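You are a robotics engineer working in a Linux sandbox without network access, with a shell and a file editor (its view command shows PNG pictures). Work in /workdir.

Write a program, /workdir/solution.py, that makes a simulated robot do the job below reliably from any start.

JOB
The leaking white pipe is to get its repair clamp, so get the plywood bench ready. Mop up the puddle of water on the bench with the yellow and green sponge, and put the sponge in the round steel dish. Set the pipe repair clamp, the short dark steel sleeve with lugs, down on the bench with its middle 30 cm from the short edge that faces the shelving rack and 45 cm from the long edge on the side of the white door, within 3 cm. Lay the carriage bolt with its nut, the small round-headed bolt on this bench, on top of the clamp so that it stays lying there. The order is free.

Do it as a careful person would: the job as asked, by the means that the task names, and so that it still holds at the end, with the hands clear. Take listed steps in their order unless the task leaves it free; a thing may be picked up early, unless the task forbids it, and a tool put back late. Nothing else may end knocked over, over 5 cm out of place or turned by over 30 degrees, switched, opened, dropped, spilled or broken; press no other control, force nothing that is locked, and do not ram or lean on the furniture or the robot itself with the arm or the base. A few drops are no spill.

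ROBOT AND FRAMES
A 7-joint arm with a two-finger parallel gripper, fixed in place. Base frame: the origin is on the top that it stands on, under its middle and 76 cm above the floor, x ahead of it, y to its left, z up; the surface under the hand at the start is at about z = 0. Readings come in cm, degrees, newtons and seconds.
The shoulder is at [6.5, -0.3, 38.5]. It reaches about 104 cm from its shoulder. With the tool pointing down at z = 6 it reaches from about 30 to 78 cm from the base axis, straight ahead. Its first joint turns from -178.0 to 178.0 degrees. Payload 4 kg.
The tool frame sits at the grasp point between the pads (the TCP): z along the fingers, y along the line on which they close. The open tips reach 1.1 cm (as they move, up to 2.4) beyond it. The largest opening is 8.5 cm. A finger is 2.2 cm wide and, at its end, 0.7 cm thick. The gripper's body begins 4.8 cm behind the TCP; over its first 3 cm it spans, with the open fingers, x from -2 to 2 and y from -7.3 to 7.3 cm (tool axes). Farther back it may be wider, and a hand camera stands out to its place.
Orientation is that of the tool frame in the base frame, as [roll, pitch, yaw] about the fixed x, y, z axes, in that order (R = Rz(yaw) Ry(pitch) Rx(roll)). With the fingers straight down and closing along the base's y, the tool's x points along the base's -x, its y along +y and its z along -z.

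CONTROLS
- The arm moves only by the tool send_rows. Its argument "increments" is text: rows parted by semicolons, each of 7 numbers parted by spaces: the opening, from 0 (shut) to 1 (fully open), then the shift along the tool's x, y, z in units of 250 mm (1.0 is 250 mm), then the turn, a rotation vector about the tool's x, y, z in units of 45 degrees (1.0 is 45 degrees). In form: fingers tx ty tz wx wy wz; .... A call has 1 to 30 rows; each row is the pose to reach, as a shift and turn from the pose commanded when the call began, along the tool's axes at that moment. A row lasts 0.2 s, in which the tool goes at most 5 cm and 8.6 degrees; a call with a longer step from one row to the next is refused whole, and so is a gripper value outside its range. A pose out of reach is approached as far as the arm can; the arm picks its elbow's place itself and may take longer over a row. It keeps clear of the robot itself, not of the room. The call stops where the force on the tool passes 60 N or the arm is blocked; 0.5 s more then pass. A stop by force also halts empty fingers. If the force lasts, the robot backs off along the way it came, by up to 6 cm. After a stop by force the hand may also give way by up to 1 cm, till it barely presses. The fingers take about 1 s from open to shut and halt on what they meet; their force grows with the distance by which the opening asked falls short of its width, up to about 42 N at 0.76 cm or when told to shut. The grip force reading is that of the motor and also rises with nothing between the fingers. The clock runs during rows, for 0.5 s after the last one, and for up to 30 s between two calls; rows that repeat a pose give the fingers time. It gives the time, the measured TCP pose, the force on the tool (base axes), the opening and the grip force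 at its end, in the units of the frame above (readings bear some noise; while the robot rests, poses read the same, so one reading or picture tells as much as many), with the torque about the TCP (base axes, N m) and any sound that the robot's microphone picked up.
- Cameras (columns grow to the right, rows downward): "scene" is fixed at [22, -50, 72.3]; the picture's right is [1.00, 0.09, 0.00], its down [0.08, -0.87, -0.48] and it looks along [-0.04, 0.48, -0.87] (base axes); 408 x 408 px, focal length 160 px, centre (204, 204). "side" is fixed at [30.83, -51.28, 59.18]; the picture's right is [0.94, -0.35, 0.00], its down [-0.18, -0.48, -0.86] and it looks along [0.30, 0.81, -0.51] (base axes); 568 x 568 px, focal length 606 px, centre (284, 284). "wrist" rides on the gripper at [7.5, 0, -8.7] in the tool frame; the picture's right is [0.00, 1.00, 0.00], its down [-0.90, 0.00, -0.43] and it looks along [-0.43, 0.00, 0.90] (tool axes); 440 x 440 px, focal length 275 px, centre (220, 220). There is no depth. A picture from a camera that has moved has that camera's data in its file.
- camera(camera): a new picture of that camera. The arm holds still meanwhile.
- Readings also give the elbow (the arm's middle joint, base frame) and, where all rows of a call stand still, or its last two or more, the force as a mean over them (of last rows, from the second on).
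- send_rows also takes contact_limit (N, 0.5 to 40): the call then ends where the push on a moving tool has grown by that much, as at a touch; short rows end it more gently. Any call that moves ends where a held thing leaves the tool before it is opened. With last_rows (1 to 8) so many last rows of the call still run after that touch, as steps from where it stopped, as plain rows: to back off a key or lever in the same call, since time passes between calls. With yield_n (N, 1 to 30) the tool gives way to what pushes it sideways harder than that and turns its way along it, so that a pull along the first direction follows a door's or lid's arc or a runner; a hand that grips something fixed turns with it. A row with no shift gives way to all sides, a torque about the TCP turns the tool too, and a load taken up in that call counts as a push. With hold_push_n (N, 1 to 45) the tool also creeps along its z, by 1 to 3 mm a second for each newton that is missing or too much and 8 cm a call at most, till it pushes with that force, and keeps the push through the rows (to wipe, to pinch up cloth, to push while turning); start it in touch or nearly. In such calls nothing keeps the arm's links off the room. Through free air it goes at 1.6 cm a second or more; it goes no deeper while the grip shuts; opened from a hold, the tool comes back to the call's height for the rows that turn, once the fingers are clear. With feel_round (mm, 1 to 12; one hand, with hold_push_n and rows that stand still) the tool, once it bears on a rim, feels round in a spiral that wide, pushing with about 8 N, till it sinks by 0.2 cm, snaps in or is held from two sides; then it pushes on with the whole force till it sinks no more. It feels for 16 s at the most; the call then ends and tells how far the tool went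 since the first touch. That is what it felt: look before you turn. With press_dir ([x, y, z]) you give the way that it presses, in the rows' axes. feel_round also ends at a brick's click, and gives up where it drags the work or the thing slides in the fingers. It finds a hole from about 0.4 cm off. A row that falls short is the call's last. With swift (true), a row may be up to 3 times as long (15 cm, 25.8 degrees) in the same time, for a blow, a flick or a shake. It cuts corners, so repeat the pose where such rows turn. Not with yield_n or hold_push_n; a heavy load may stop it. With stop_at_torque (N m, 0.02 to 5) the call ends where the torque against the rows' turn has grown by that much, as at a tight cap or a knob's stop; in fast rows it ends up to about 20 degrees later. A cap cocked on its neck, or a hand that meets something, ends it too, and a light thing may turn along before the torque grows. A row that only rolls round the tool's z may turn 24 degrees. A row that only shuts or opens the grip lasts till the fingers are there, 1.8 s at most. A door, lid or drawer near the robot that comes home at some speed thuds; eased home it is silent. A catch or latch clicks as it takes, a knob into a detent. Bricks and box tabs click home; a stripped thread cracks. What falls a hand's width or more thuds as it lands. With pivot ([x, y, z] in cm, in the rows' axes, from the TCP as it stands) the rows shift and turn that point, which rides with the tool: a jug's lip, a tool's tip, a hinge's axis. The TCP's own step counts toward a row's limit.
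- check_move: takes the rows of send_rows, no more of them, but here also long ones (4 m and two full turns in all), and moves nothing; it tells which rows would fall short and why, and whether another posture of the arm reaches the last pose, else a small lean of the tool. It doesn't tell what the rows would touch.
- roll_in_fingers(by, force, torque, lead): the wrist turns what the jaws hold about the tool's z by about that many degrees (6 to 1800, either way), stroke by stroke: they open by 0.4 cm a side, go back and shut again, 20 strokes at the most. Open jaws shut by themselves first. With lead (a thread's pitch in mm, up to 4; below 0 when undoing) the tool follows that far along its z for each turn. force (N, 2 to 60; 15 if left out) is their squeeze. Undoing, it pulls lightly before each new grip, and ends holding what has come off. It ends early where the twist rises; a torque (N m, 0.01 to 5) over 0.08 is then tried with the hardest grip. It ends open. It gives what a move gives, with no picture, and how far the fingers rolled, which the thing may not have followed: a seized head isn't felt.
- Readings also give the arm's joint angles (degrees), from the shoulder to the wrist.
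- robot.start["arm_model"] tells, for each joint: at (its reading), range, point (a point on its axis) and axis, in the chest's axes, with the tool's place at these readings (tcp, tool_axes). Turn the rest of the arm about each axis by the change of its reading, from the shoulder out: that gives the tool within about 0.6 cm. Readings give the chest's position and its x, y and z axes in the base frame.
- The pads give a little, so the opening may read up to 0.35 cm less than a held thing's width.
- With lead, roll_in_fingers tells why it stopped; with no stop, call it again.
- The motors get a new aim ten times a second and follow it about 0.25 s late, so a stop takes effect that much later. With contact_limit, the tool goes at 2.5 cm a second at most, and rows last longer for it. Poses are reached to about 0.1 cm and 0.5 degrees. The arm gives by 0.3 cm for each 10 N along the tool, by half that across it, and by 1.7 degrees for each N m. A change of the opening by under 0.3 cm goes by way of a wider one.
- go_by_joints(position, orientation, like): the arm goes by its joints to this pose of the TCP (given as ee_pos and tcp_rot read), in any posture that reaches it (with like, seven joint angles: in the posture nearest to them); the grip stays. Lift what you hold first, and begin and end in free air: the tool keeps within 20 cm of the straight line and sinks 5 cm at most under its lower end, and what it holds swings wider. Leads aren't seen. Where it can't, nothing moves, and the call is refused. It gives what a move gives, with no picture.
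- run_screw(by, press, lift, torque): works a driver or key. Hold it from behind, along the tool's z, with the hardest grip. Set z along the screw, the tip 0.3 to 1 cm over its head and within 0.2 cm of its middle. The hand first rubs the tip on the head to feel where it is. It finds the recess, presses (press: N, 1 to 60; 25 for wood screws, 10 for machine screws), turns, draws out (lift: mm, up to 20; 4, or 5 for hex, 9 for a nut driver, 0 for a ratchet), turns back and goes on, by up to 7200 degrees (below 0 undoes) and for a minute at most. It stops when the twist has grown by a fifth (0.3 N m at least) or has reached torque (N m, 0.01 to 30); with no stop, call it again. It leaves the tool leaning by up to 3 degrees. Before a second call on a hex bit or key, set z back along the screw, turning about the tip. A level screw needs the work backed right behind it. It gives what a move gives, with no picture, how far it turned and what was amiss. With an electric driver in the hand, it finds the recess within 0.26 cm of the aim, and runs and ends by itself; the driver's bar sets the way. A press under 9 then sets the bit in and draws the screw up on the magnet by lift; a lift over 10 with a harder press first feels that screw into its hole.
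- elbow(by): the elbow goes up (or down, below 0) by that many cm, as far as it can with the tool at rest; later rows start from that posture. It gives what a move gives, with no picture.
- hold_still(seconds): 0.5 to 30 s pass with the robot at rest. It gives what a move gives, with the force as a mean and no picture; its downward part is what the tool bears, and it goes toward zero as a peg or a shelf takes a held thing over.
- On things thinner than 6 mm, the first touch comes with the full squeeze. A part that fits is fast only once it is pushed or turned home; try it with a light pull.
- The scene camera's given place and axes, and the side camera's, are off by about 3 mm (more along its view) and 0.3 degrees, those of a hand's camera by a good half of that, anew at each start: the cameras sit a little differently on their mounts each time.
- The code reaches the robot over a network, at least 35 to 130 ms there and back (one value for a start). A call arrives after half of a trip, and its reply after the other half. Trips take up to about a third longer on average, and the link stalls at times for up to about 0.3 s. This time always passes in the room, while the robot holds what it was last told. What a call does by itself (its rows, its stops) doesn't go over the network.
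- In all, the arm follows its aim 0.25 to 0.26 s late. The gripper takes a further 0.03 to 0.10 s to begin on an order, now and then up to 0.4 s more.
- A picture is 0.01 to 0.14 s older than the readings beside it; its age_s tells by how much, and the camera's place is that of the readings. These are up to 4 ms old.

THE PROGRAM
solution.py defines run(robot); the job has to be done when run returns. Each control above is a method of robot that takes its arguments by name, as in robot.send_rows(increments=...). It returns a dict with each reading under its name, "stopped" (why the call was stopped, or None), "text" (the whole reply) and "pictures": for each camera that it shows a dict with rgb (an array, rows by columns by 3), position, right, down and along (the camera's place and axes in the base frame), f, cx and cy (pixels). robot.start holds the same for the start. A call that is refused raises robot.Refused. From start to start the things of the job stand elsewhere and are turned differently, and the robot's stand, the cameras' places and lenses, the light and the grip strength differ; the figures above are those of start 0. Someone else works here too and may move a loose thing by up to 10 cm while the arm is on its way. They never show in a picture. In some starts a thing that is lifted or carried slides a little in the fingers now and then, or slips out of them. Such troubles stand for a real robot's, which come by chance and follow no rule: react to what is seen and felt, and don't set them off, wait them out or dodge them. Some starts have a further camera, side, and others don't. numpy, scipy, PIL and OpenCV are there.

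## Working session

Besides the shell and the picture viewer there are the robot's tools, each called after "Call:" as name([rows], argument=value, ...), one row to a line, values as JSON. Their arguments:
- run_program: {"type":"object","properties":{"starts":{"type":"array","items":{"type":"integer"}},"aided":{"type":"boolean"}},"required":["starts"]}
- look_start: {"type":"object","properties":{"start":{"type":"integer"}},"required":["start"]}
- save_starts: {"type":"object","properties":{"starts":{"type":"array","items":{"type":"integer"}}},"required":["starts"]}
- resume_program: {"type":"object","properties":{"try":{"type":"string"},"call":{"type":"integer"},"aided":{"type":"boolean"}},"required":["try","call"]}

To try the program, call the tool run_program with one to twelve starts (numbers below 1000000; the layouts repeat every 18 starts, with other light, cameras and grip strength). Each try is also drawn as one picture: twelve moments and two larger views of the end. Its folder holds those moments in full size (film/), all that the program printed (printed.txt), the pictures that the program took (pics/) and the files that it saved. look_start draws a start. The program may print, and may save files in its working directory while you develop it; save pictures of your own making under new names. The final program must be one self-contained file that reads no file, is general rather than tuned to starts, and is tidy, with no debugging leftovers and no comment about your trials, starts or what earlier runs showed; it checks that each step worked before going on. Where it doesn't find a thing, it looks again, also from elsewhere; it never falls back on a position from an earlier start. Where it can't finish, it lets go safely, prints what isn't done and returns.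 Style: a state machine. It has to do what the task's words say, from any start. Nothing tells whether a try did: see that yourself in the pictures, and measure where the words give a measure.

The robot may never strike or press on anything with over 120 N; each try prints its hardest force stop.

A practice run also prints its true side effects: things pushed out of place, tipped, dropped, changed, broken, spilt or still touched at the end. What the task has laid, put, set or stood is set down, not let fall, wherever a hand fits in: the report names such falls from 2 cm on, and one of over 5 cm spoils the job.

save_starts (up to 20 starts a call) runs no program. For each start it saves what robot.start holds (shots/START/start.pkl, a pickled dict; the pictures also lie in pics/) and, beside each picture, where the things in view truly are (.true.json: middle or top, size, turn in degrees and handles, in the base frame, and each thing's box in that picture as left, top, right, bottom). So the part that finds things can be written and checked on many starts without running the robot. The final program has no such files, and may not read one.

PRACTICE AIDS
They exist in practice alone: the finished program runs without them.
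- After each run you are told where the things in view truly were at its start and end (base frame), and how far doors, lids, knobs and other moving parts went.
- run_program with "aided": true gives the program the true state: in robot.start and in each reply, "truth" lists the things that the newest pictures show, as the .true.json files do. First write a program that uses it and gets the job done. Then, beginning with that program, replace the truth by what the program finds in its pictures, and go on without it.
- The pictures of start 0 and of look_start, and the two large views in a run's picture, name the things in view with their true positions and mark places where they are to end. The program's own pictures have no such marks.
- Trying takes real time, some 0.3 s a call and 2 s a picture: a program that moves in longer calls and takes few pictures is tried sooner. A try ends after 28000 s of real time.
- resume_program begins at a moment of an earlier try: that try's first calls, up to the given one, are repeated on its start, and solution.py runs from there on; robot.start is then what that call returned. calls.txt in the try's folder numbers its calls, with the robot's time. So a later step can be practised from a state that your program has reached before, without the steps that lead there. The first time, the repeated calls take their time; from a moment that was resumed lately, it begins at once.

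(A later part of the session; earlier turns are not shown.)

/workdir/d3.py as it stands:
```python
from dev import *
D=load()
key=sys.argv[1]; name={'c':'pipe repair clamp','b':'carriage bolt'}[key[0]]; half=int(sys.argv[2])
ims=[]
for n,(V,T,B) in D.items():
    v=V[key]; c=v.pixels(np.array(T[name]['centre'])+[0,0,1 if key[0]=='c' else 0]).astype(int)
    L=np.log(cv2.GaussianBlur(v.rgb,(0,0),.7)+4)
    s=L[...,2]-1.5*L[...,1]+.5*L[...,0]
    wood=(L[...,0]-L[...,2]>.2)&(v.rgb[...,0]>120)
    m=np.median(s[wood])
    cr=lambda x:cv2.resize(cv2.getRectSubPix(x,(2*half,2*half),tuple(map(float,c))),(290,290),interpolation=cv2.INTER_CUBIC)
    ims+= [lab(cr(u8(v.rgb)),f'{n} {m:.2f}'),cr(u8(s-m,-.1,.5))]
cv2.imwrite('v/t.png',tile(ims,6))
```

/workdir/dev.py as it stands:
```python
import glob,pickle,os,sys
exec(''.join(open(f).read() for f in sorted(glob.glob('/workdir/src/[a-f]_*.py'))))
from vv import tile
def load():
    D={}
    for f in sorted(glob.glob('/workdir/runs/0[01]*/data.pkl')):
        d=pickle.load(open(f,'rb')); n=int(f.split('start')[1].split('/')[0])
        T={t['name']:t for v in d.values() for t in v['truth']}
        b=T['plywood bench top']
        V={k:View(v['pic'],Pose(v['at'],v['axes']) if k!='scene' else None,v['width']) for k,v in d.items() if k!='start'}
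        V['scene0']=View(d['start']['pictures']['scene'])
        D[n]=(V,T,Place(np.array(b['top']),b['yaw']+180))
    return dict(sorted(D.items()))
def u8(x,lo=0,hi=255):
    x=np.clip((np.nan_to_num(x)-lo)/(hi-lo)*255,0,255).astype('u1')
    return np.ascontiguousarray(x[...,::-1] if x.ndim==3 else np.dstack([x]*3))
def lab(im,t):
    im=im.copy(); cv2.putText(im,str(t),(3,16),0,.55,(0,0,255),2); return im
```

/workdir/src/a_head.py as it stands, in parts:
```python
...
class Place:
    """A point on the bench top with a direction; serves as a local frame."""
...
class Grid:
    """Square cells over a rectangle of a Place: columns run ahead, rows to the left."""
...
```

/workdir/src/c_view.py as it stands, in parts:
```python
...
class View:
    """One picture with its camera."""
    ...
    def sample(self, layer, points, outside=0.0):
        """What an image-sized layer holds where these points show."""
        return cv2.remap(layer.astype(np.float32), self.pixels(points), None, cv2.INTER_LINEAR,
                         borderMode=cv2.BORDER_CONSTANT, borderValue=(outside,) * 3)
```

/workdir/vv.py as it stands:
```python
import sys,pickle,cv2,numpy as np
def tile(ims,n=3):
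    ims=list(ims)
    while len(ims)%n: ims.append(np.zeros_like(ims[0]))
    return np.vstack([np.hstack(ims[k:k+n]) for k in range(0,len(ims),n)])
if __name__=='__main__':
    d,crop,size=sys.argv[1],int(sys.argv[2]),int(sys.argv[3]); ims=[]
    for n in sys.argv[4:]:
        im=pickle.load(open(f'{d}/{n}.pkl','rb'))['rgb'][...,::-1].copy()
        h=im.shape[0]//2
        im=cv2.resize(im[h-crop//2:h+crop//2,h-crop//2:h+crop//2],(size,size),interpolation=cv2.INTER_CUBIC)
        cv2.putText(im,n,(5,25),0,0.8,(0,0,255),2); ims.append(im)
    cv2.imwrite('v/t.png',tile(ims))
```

View /workdir/v/t.png

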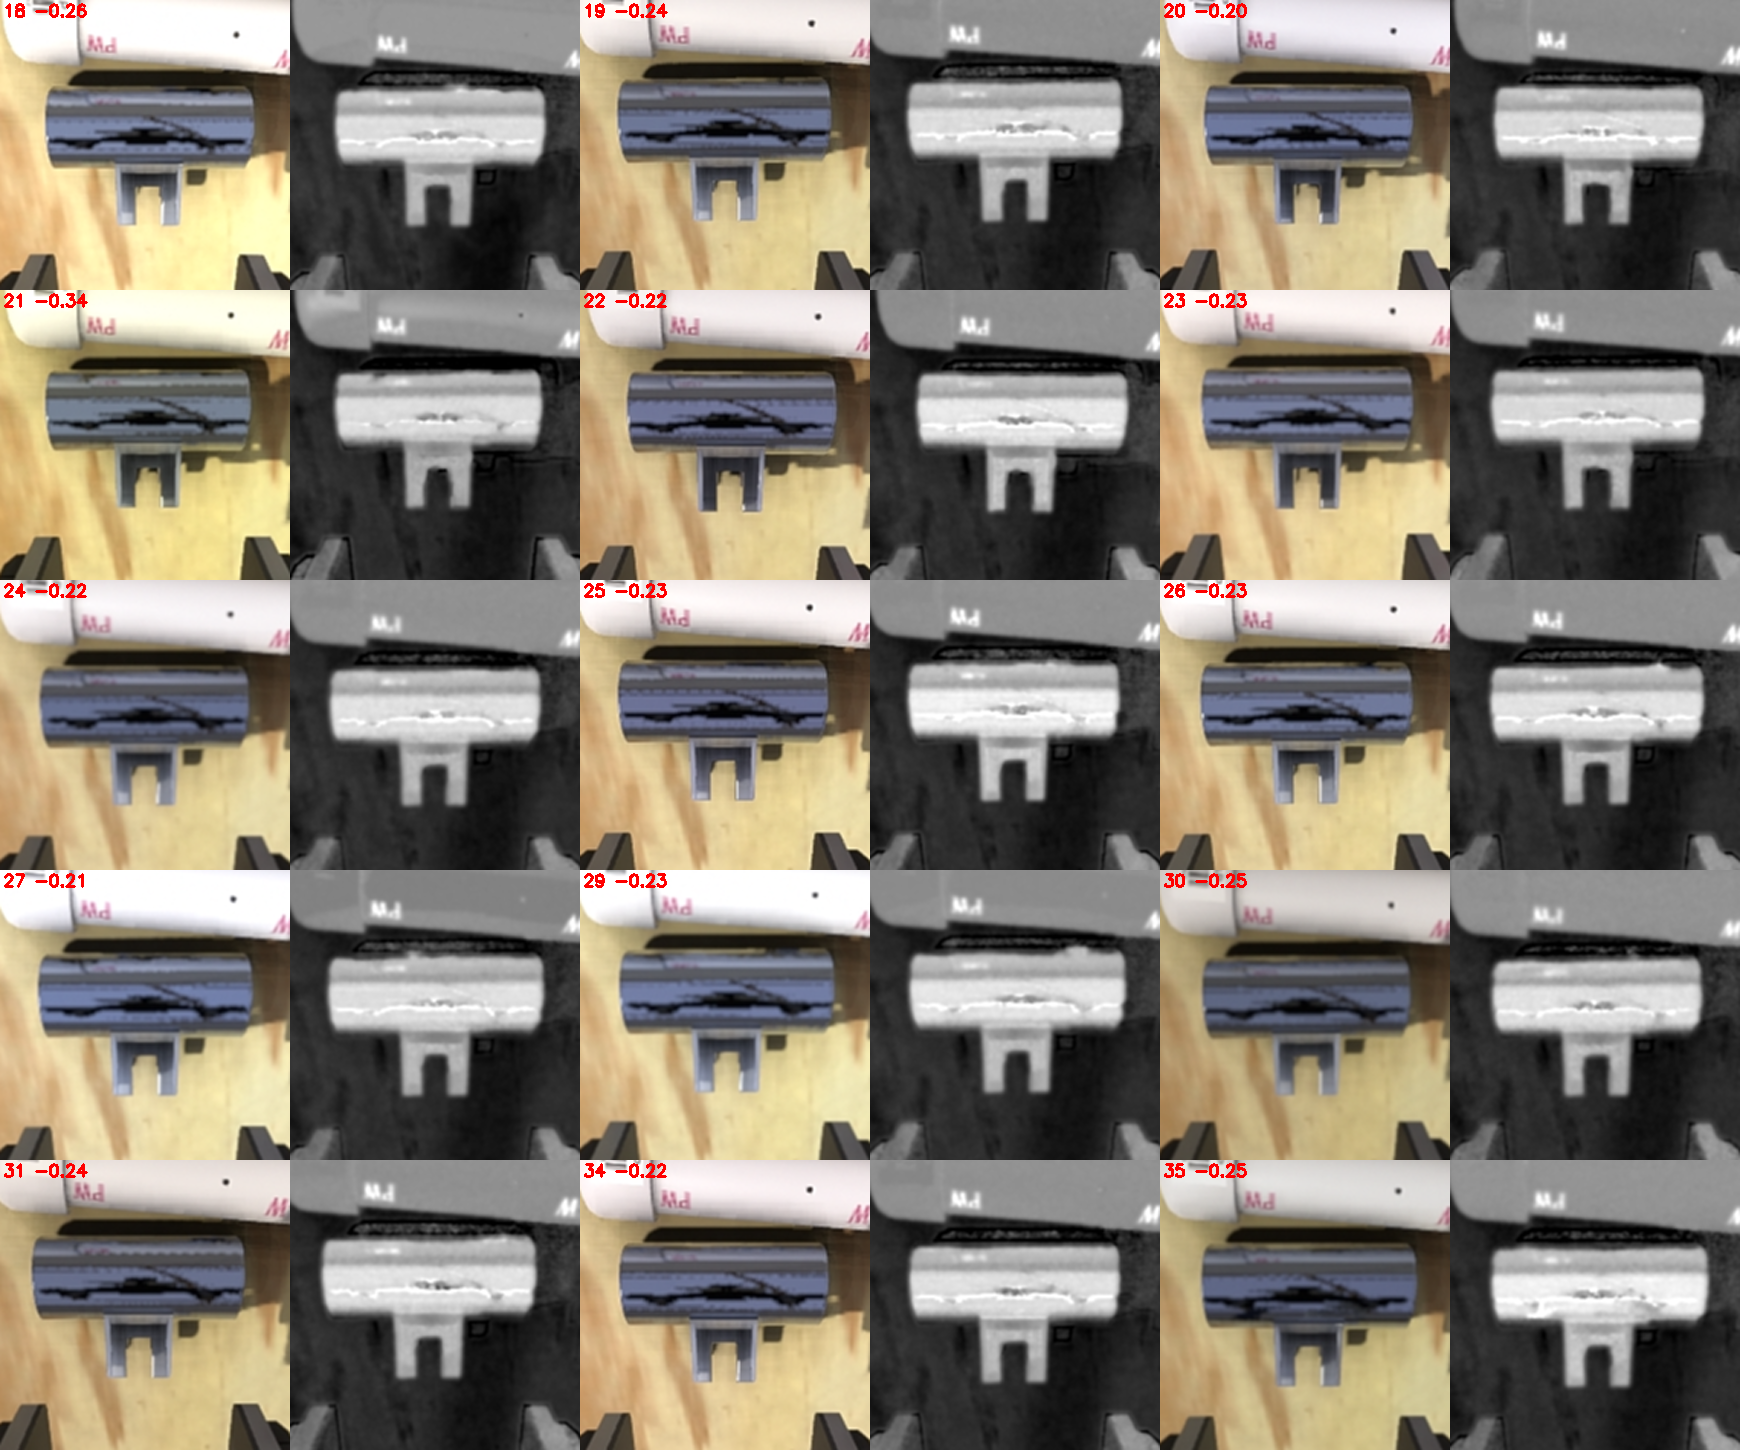

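```bash
cd /workdir && python d3.py b1 48 && cp v/t.png v/t1.png && python d3.py b0 40 && python -c "
import cv2,numpy as np
a=cv2.imread('v/t1.png');b=cv2.imread('v/t.png');cv2.imwrite('v/t.png',np.vstack([a[:870],b[:580]]))"
```

```text
(no output)
```

View /workdir/v/t.png

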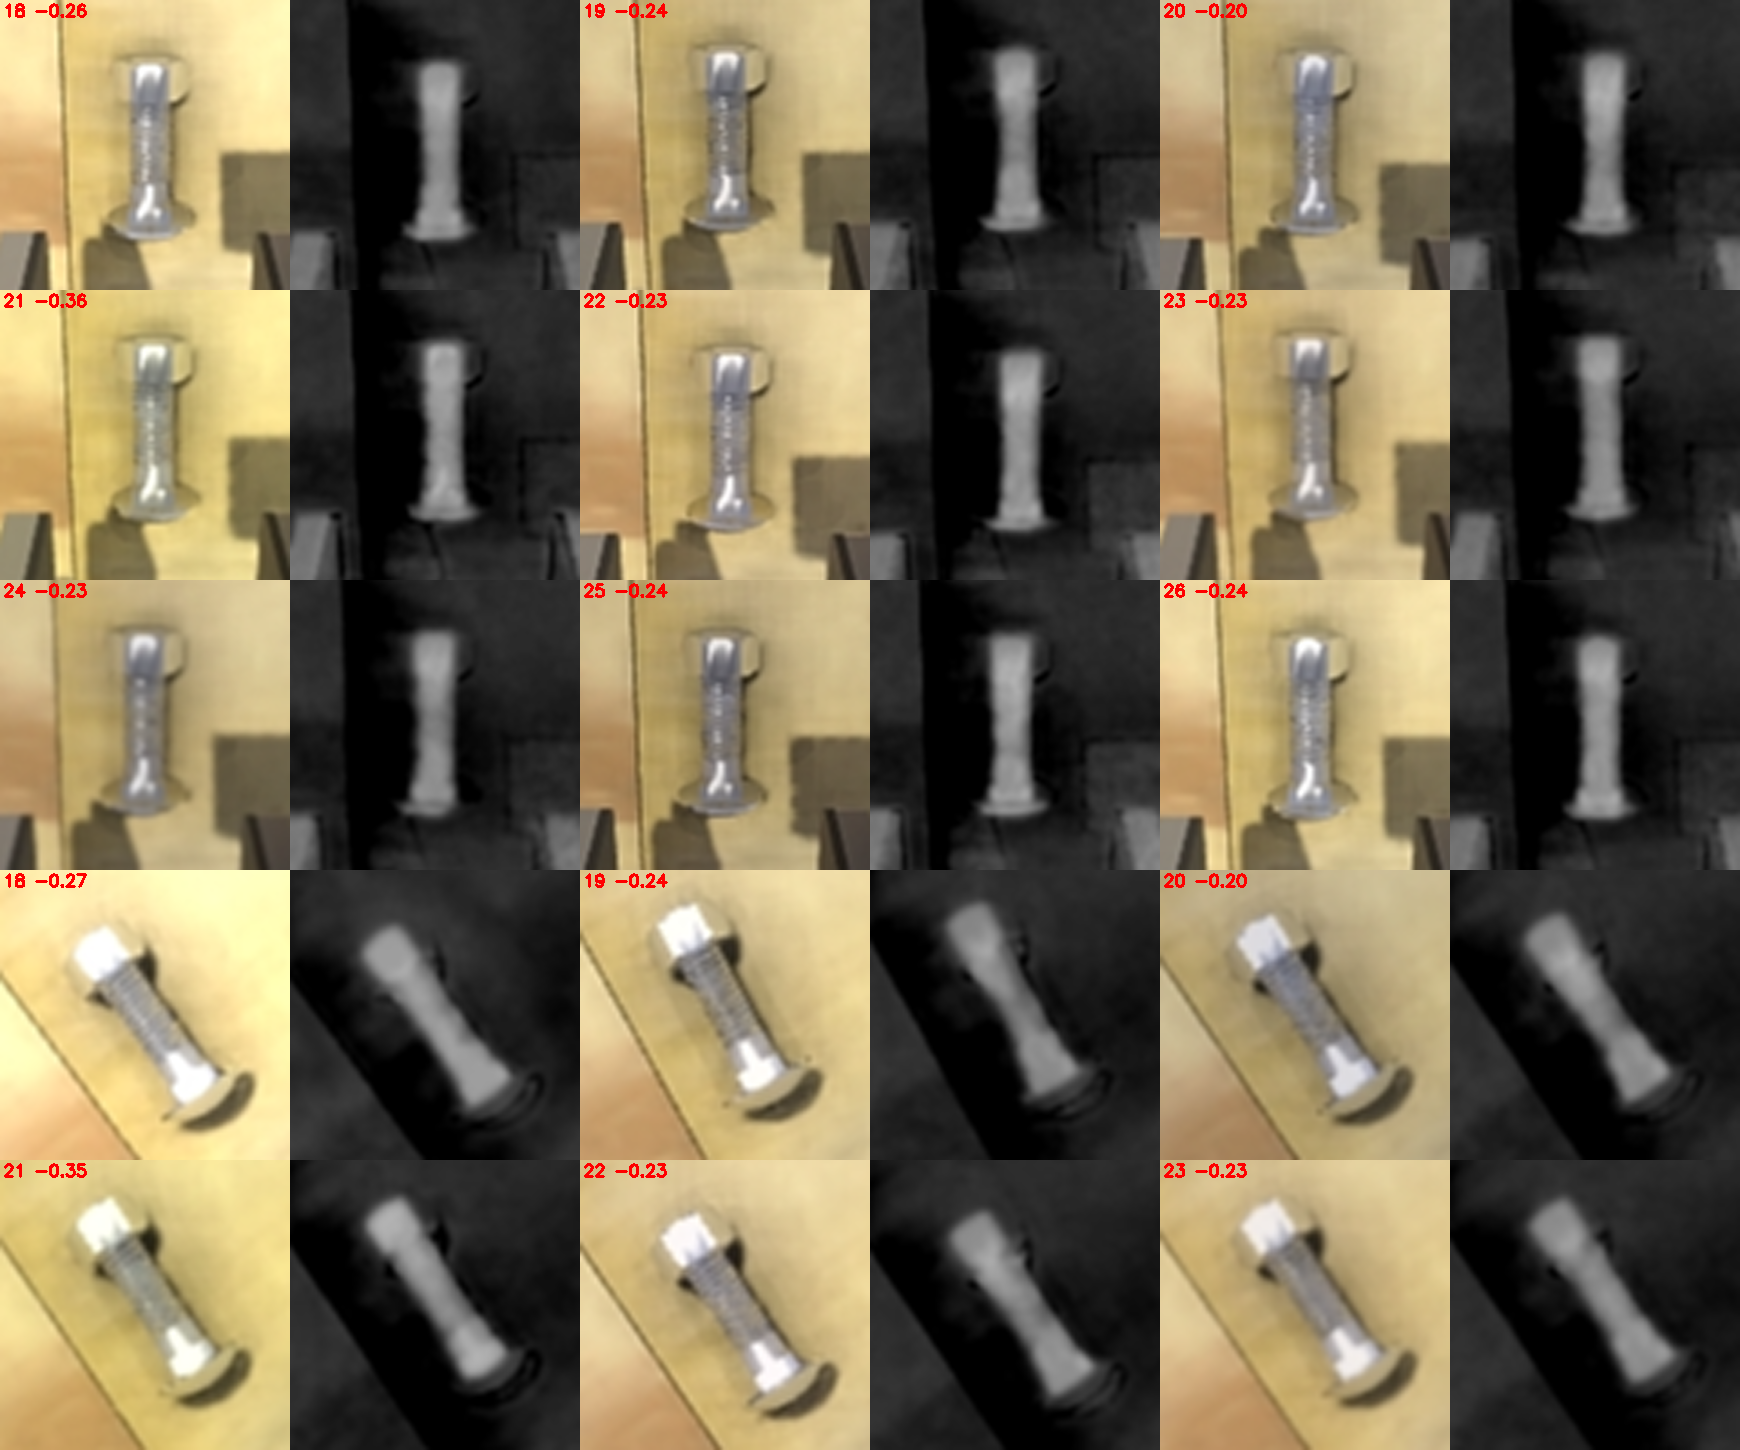

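```bash
cd /workdir && cat >> dev.py <<'E'
def starts():
    """{n:(scene view, bench place, start dict)} for all saved starts"""
    import json
    S={}
    for d in glob.glob('/workdir/shots/*'):
        n=int(os.path.basename(d)); s=pickle.load(open(d+'/start.pkl','rb'))
        b=[x for x in json.load(open(d+'/pics/000_scene.true.json'))['things'] if x['name']=='plywood bench top'][0]
        S[n]=(View(s['pictures']['scene']),Place(np.array(b['top']),b['yaw']+180),s)
    return dict(sorted(S.items()))
E
cat > d4.py <<'E'
from dev import *
S=starts(); ims=[]
for n,(v,B,s) in S.items():
    if n>17: break
    L=np.log(cv2.GaussianBlur(v.rgb,(0,0),.7)+4)
    s=L[...,2]-1.5*L[...,1]+.5*L[...,0]
    g=Grid(B,(-110,110),(-75,45),.75)
    inside=(abs(g.ahead)<74)&(g.left>-50)&(g.left<20)
    m=v.sample(s,g.points,0); rgb=v.sample(v.rgb,g.points)
    print(n,np.percentile(m[inside&(m<-.08)],[5,50,95]).round(2),np.median(rgb[inside],0).round(),np.percentile(m[~inside&(m!=0)],[5,50,95]).round(2))
    ims+=[lab(u8(rgb)[::-1],n),u8(-m,-.1,.4)[::-1]]
cv2.imwrite('v/t.png',tile(ims,6))
E
python d4.py
```

```text
0 [-0.26 -0.21 -0.16] [245. 227. 177.] [-0.19 -0.04  0.28]
1 [-0.28 -0.22 -0.16] [203. 175. 136.] [-0.2  -0.04  0.3 ]
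2 [-0.3  -0.24 -0.18] [235. 209. 161.] [-0.25 -0.06  0.25]
3 [-0.28 -0.21 -0.16] [202. 187. 153.] [-0.19 -0.03  0.28]
4 [-0.27 -0.21 -0.15] [253. 240. 189.] [-0.19 -0.03  0.26]
5 [-0.3  -0.24 -0.18] [219. 202. 159.] [-0.23 -0.06  0.25]
6 [-0.31 -0.24 -0.18] [214. 187. 143.] [-0.32 -0.06  0.27]
7 [-0.28 -0.22 -0.15] [217. 193. 151.] [-0.2  -0.04  0.28]
8 [-0.28 -0.21 -0.16] [233. 214. 165.] [-0.19 -0.04  0.28]
9 [-0.25 -0.18 -0.1 ] [254. 253. 207.] [-0.16 -0.03  0.27]
10 [-0.28 -0.21 -0.16] [225. 202. 159.] [-0.21 -0.04  0.28]
11 [-0.28 -0.22 -0.17] [228. 204. 153.] [-0.22 -0.06  0.23]
12 [-0.28 -0.22 -0.16] [225. 199. 156.] [-0.2  -0.04  0.27]
13 [-0.3  -0.24 -0.18] [212. 190. 141.] [-0.22 -0.06  0.26]
14 [-0.25 -0.2  -0.14] [248. 226. 176.] [-0.18 -0.03  0.27]
15 [-0.28 -0.23 -0.17] [216. 198. 153.] [-0.19 -0.05  0.28]
16 [-0.26 -0.2  -0.14] [211. 201. 159.] [-0.18 -0.03  0.28]
17 [-0.29 -0.23 -0.16] [209. 188. 144.] [-0.16 -0.05  0.25]
```

View /workdir/v/t.png

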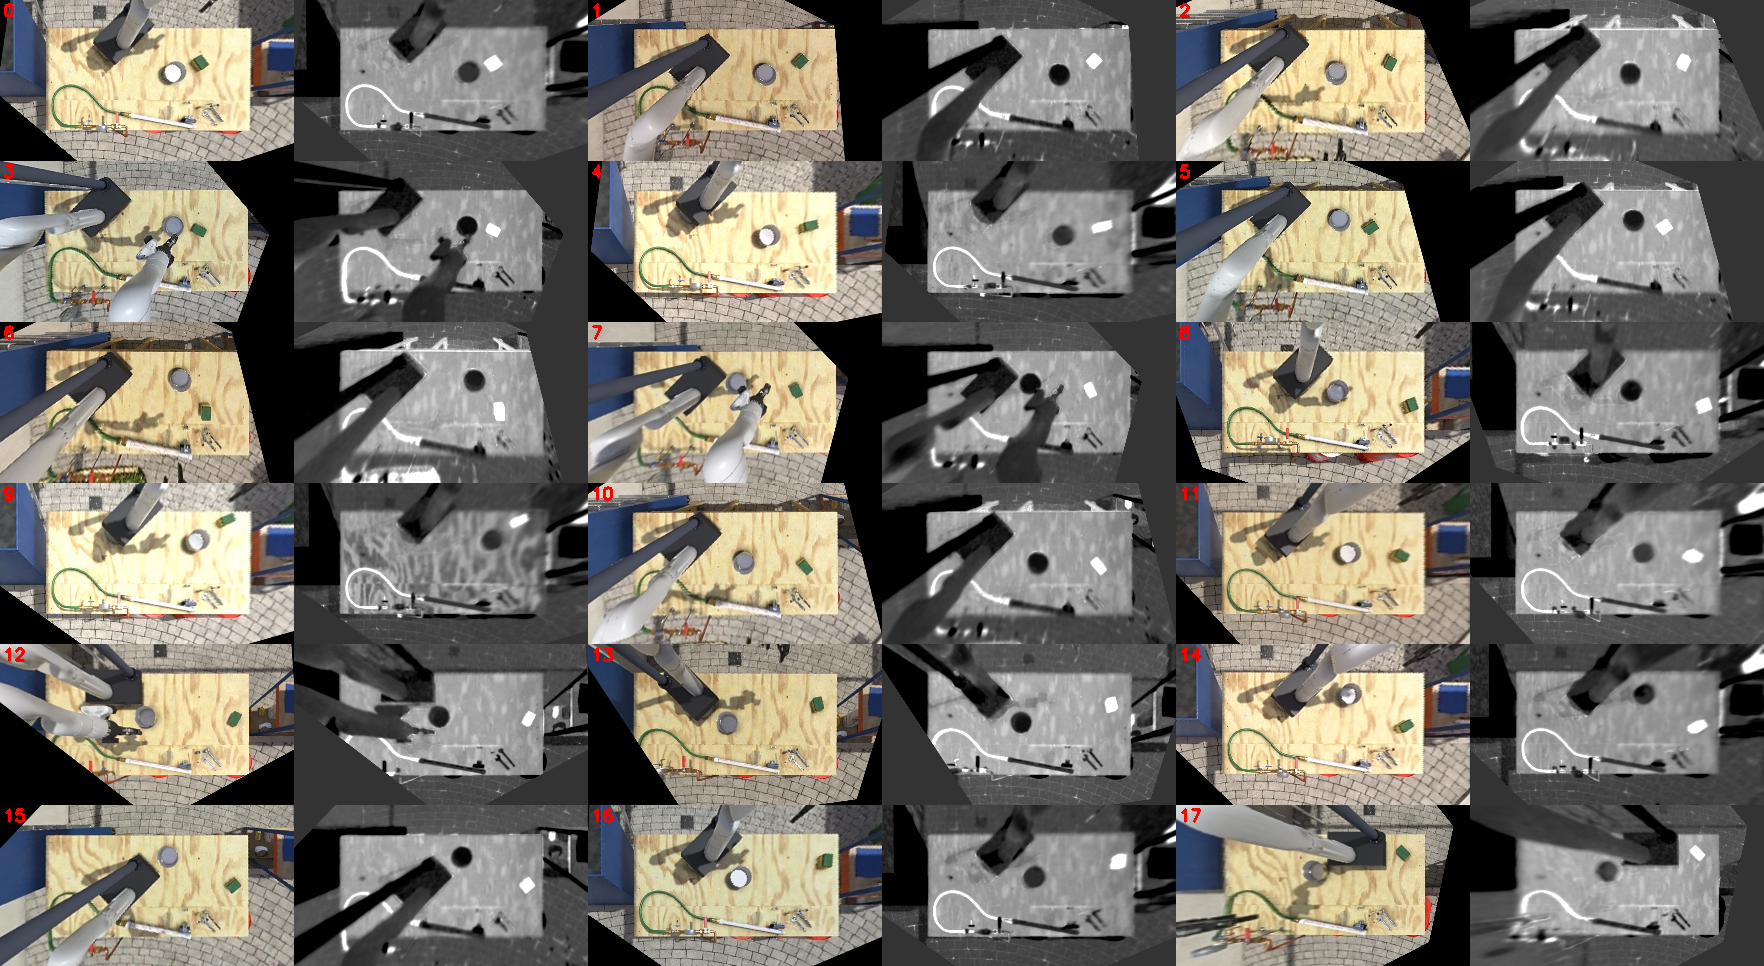

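Call:
save_starts(starts=[100,101,102,103,104,105,106,107,108,109,110,111,112,113,114,115,116,117,118,119])

```text
shots/100: start.pkl, pics/000_scene.true.json, pics/000_wrist.true.json, pics/000_side.true.json
shots/101: start.pkl, pics/000_scene.true.json, pics/000_wrist.true.json, pics/000_side.true.json
shots/102: start.pkl, pics/000_scene.true.json, pics/000_wrist.true.json, pics/000_side.true.json
shots/103: start.pkl, pics/000_scene.true.json, pics/000_wrist.true.json, pics/000_side.true.json
shots/104: start.pkl, pics/000_scene.true.json, pics/000_wrist.true.json, pics/000_side.true.json
shots/105: start.pkl, pics/000_scene.true.json, pics/000_wrist.true.json, pics/000_side.true.json
shots/106: start.pkl, pics/000_scene.true.json, pics/000_wrist.true.json, pics/000_side.true.json
shots/107: start.pkl, pics/000_scene.true.json, pics/000_wrist.true.json, pics/000_side.true.json
shots/108: start.pkl, pics/000_scene.true.json, pics/000_wrist.true.json, pics/000_side.true.json
shots/109: start.pkl, pics/000_scene.true.json, pics/000_wrist.true.json, pics/000_side.true.json
shots/110: start.pkl, pics/000_scene.true.json, pics/000_wrist.true.json, pics/000_side.true.json
shots/111: start.pkl, pics/000_scene.true.json, pics/000_wrist.true.json, pics/000_side.true.json
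shots/112: start.pkl, pics/000_scene.true.json, pics/000_wrist.true.json, pics/000_side.true.json
shots/113: start.pkl, pics/000_scene.true.json, pics/000_wrist.true.json, pics/000_side.true.json
shots/114: start.pkl, pics/000_scene.true.json, pics/000_wrist.true.json, pics/000_side.true.json
shots/115: start.pkl, pics/000_scene.true.json, pics/000_wrist.true.json, pics/000_side.true.json
shots/116: start.pkl, pics/000_scene.true.json, pics/000_wrist.true.json, pics/000_side.true.json
shots/117: start.pkl, pics/000_scene.true.json, pics/000_wrist.true.json, pics/000_side.true.json
shots/118: start.pkl, pics/000_scene.true.json, pics/000_wrist.true.json, pics/000_side.true.json
shots/119: start.pkl, pics/000_scene.true.json, pics/000_wrist.true.json, pics/000_side.true.json
```

```bash
cd /workdir && cat > d5.py <<'E'
from dev import *
S=starts(); D=load()
ims=[]
for n,(v,B,s) in S.items():
    out=[]
    for cam in('scene','wrist'):
        v=View(s['pictures'][cam]); rgb=cv2.GaussianBlur(v.rgb,(0,0),.7)
        L=np.log(rgb+4); tone=L@[.5,-1.5,1]
        y=rgb@[.5,.5,-1]; m=y>.6*np.percentile(y,97)
        out.append((np.median(rgb[m],0).round().tolist(),round(float(np.median(tone[m])),2),round(m.mean(),2),round((rgb[m][:,1]>250).mean(),2)))
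    print(n,*out)
E
python d5.py; python - <<'E'
import sys; sys.path.insert(0,'/workdir')
from dev import *
D=load(); ims=[]
for n in (18,21,25,35):
    V,T,B=D[n]
    for k in ('s2','s3'):
        v=V[k]; rgb=cv2.GaussianBlur(v.rgb,(0,0),.7); L=np.log(rgb+4); tone=L@[.5,-1.5,1]; y=rgb@[.5,.5,-1]; m=y>.6*np.percentile(y,97)
        ims+=[lab(u8(v.rgb),f'{n}{k}'),u8(tone-np.median(tone[m]),-.4,.4)]
cv2.imwrite('v/t.png',tile(ims,4))
E
```

```text
0 ([244.0, 225.0, 174.0], -0.21, np.float64(0.2), np.float64(0.0)) ([254.0, 235.0, 177.0], -0.22, np.float64(0.4), np.float64(0.25))
1 ([214.0, 190.0, 143.0], -0.21, np.float64(0.24), np.float64(0.0)) ([230.0, 211.0, 157.0], -0.23, np.float64(0.21), np.float64(0.0))
2 ([247.0, 227.0, 168.0], -0.24, np.float64(0.15), np.float64(0.0)) ([178.0, 189.0, 152.0], -0.23, np.float64(0.52), np.float64(0.0))
3 ([217.0, 207.0, 163.0], -0.2, np.float64(0.25), np.float64(0.0)) ([228.0, 200.0, 147.0], -0.23, np.float64(0.61), np.float64(0.0))
4 ([253.0, 237.0, 184.0], -0.21, np.float64(0.19), np.float64(0.3)) ([219.0, 213.0, 167.0], -0.22, np.float64(0.53), np.float64(0.0))
5 ([231.0, 219.0, 166.0], -0.24, np.float64(0.21), np.float64(0.0)) ([221.0, 208.0, 161.0], -0.21, np.float64(0.46), np.float64(0.0))
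6 ([224.0, 204.0, 151.0], -0.24, np.float64(0.19), np.float64(0.0)) ([242.0, 224.0, 164.0], -0.25, np.float64(0.63), np.float64(0.0))
7 ([234.0, 216.0, 165.0], -0.22, np.float64(0.25), np.float64(0.0)) ([235.0, 221.0, 170.0], -0.21, np.float64(0.67), np.float64(0.0))
8 ([233.0, 214.0, 164.0], -0.21, np.float64(0.16), np.float64(0.0)) ([245.0, 222.0, 164.0], -0.24, np.float64(0.67), np.float64(0.0))
9 ([252.0, 243.0, 191.0], -0.2, np.float64(0.14), np.float64(0.38)) ([231.0, 213.0, 158.0], -0.24, np.float64(0.59), np.float64(0.0))
10 ([235.0, 218.0, 167.0], -0.21, np.float64(0.15), np.float64(0.0)) ([220.0, 207.0, 159.0], -0.21, np.float64(0.49), np.float64(0.0))
11 ([226.0, 202.0, 150.0], -0.23, np.float64(0.16), np.float64(0.0)) ([225.0, 203.0, 151.0], -0.23, np.float64(0.58), np.float64(0.0))
12 ([238.0, 217.0, 164.0], -0.22, np.float64(0.27), np.float64(0.0)) ([225.0, 211.0, 155.0], -0.25, np.float64(0.55), np.float64(0.0))
13 ([217.0, 197.0, 146.0], -0.24, np.float64(0.26), np.float64(0.0)) ([255.0, 248.0, 185.0], -0.26, np.float64(0.53), np.float64(0.42))
14 ([246.0, 223.0, 172.0], -0.2, np.float64(0.15), np.float64(0.0)) ([203.0, 197.0, 152.0], -0.23, np.float64(0.51), np.float64(0.0))
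15 ([224.0, 210.0, 161.0], -0.23, np.float64(0.13), np.float64(0.0)) ([219.0, 193.0, 141.0], -0.24, np.float64(0.33), np.float64(0.0))
16 ([211.0, 200.0, 158.0], -0.2, np.float64(0.19), np.float64(0.0)) ([255.0, 251.0, 194.0], -0.22, np.float64(0.47), np.float64(0.52))
17 ([222.0, 204.0, 155.0], -0.22, np.float64(0.23), np.float64(0.0)) ([224.0, 205.0, 152.0], -0.24, np.float64(0.51), np.float64(0.0))
100 ([241.0, 217.0, 159.0], -0.25, np.float64(0.23), np.float64(0.0)) ([232.0, 207.0, 150.0], -0.25, np.float64(0.45), np.float64(0.0))
101 ([215.0, 189.0, 139.0], -0.23, np.float64(0.19), np.float64(0.0)) ([218.0, 201.0, 150.0], -0.23, np.float64(0.66), np.float64(0.0))
102 ([230.0, 207.0, 152.0], -0.24, np.float64(0.3), np.float64(0.0)) ([249.0, 228.0, 171.0], -0.23, np.float64(0.53), np.float64(0.0))
103 ([237.0, 212.0, 158.0], -0.22, np.float64(0.18), np.float64(0.0)) ([243.0, 215.0, 156.0], -0.24, np.float64(0.65), np.float64(0.0))
104 ([239.0, 217.0, 163.0], -0.23, np.float64(0.21), np.float64(0.0)) ([247.0, 226.0, 171.0], -0.22, np.float64(0.41), np.float64(0.0))
105 ([250.0, 233.0, 176.0], -0.24, np.float64(0.13), np.float64(0.04)) ([244.0, 213.0, 156.0], -0.22, np.float64(0.66), np.float64(0.0))
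106 ([230.0, 212.0, 161.0], -0.22, np.float64(0.14), np.float64(0.0)) ([217.0, 199.0, 149.0], -0.22, np.float64(0.63), np.float64(0.0))
107 ([221.0, 210.0, 169.0], -0.18, np.float64(0.19), np.float64(0.0)) ([211.0, 185.0, 135.0], -0.22, np.float64(0.37), np.float64(0.0))
108 ([247.0, 222.0, 165.0], -0.24, np.float64(0.2), np.float64(0.01)) ([227.0, 181.0, 125.0], -0.24, np.float64(0.52), np.float64(0.0))
109 ([238.0, 218.0, 161.0], -0.24, np.float64(0.24), np.float64(0.0)) ([218.0, 197.0, 146.0], -0.24, np.float64(0.45), np.float64(0.0))
110 ([224.0, 212.0, 161.0], -0.23, np.float64(0.21), np.float64(0.0)) ([223.0, 203.0, 149.0], -0.24, np.float64(0.57), np.float64(0.0))
111 ([249.0, 229.0, 176.0], -0.21, np.float64(0.24), np.float64(0.01)) ([223.0, 209.0, 160.0], -0.21, np.float64(0.53), np.float64(0.0))
112 ([217.0, 200.0, 151.0], -0.22, np.float64(0.22), np.float64(0.0)) ([234.0, 212.0, 158.0], -0.23, np.float64(0.48), np.float64(0.0))
113 ([251.0, 241.0, 190.0], -0.2, np.float64(0.11), np.float64(0.35)) ([210.0, 190.0, 141.0], -0.23, np.float64(0.51), np.float64(0.0))
114 ([227.0, 208.0, 154.0], -0.24, np.float64(0.24), np.float64(0.0)) ([239.0, 227.0, 176.0], -0.2, np.float64(0.61), np.float64(0.0))
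115 ([220.0, 204.0, 151.0], -0.24, np.float64(0.26), np.float64(0.0)) ([202.0, 192.0, 146.0], -0.23, np.float64(0.68), np.float64(0.0))
116 ([220.0, 186.0, 133.0], -0.25, np.float64(0.25), np.float64(0.0)) ([217.0, 204.0, 154.0], -0.23, np.float64(0.65), np.float64(0.0))
117 ([228.0, 209.0, 161.0], -0.21, np.float64(0.17), np.float64(0.0)) ([212.0, 192.0, 143.0], -0.22, np.float64(0.61), np.float64(0.0))
118 ([215.0, 205.0, 157.0], -0.23, np.float64(0.28), np.float64(0.0)) ([224.0, 203.0, 149.0], -0.25, np.float64(0.39), np.float64(0.0))
119 ([232.0, 216.0, 164.0], -0.22, np.float64(0.2), np.float64(0.0)) ([228.0, 188.0, 131.0], -0.24, np.float64(0.54), np.float64(0.0))
```

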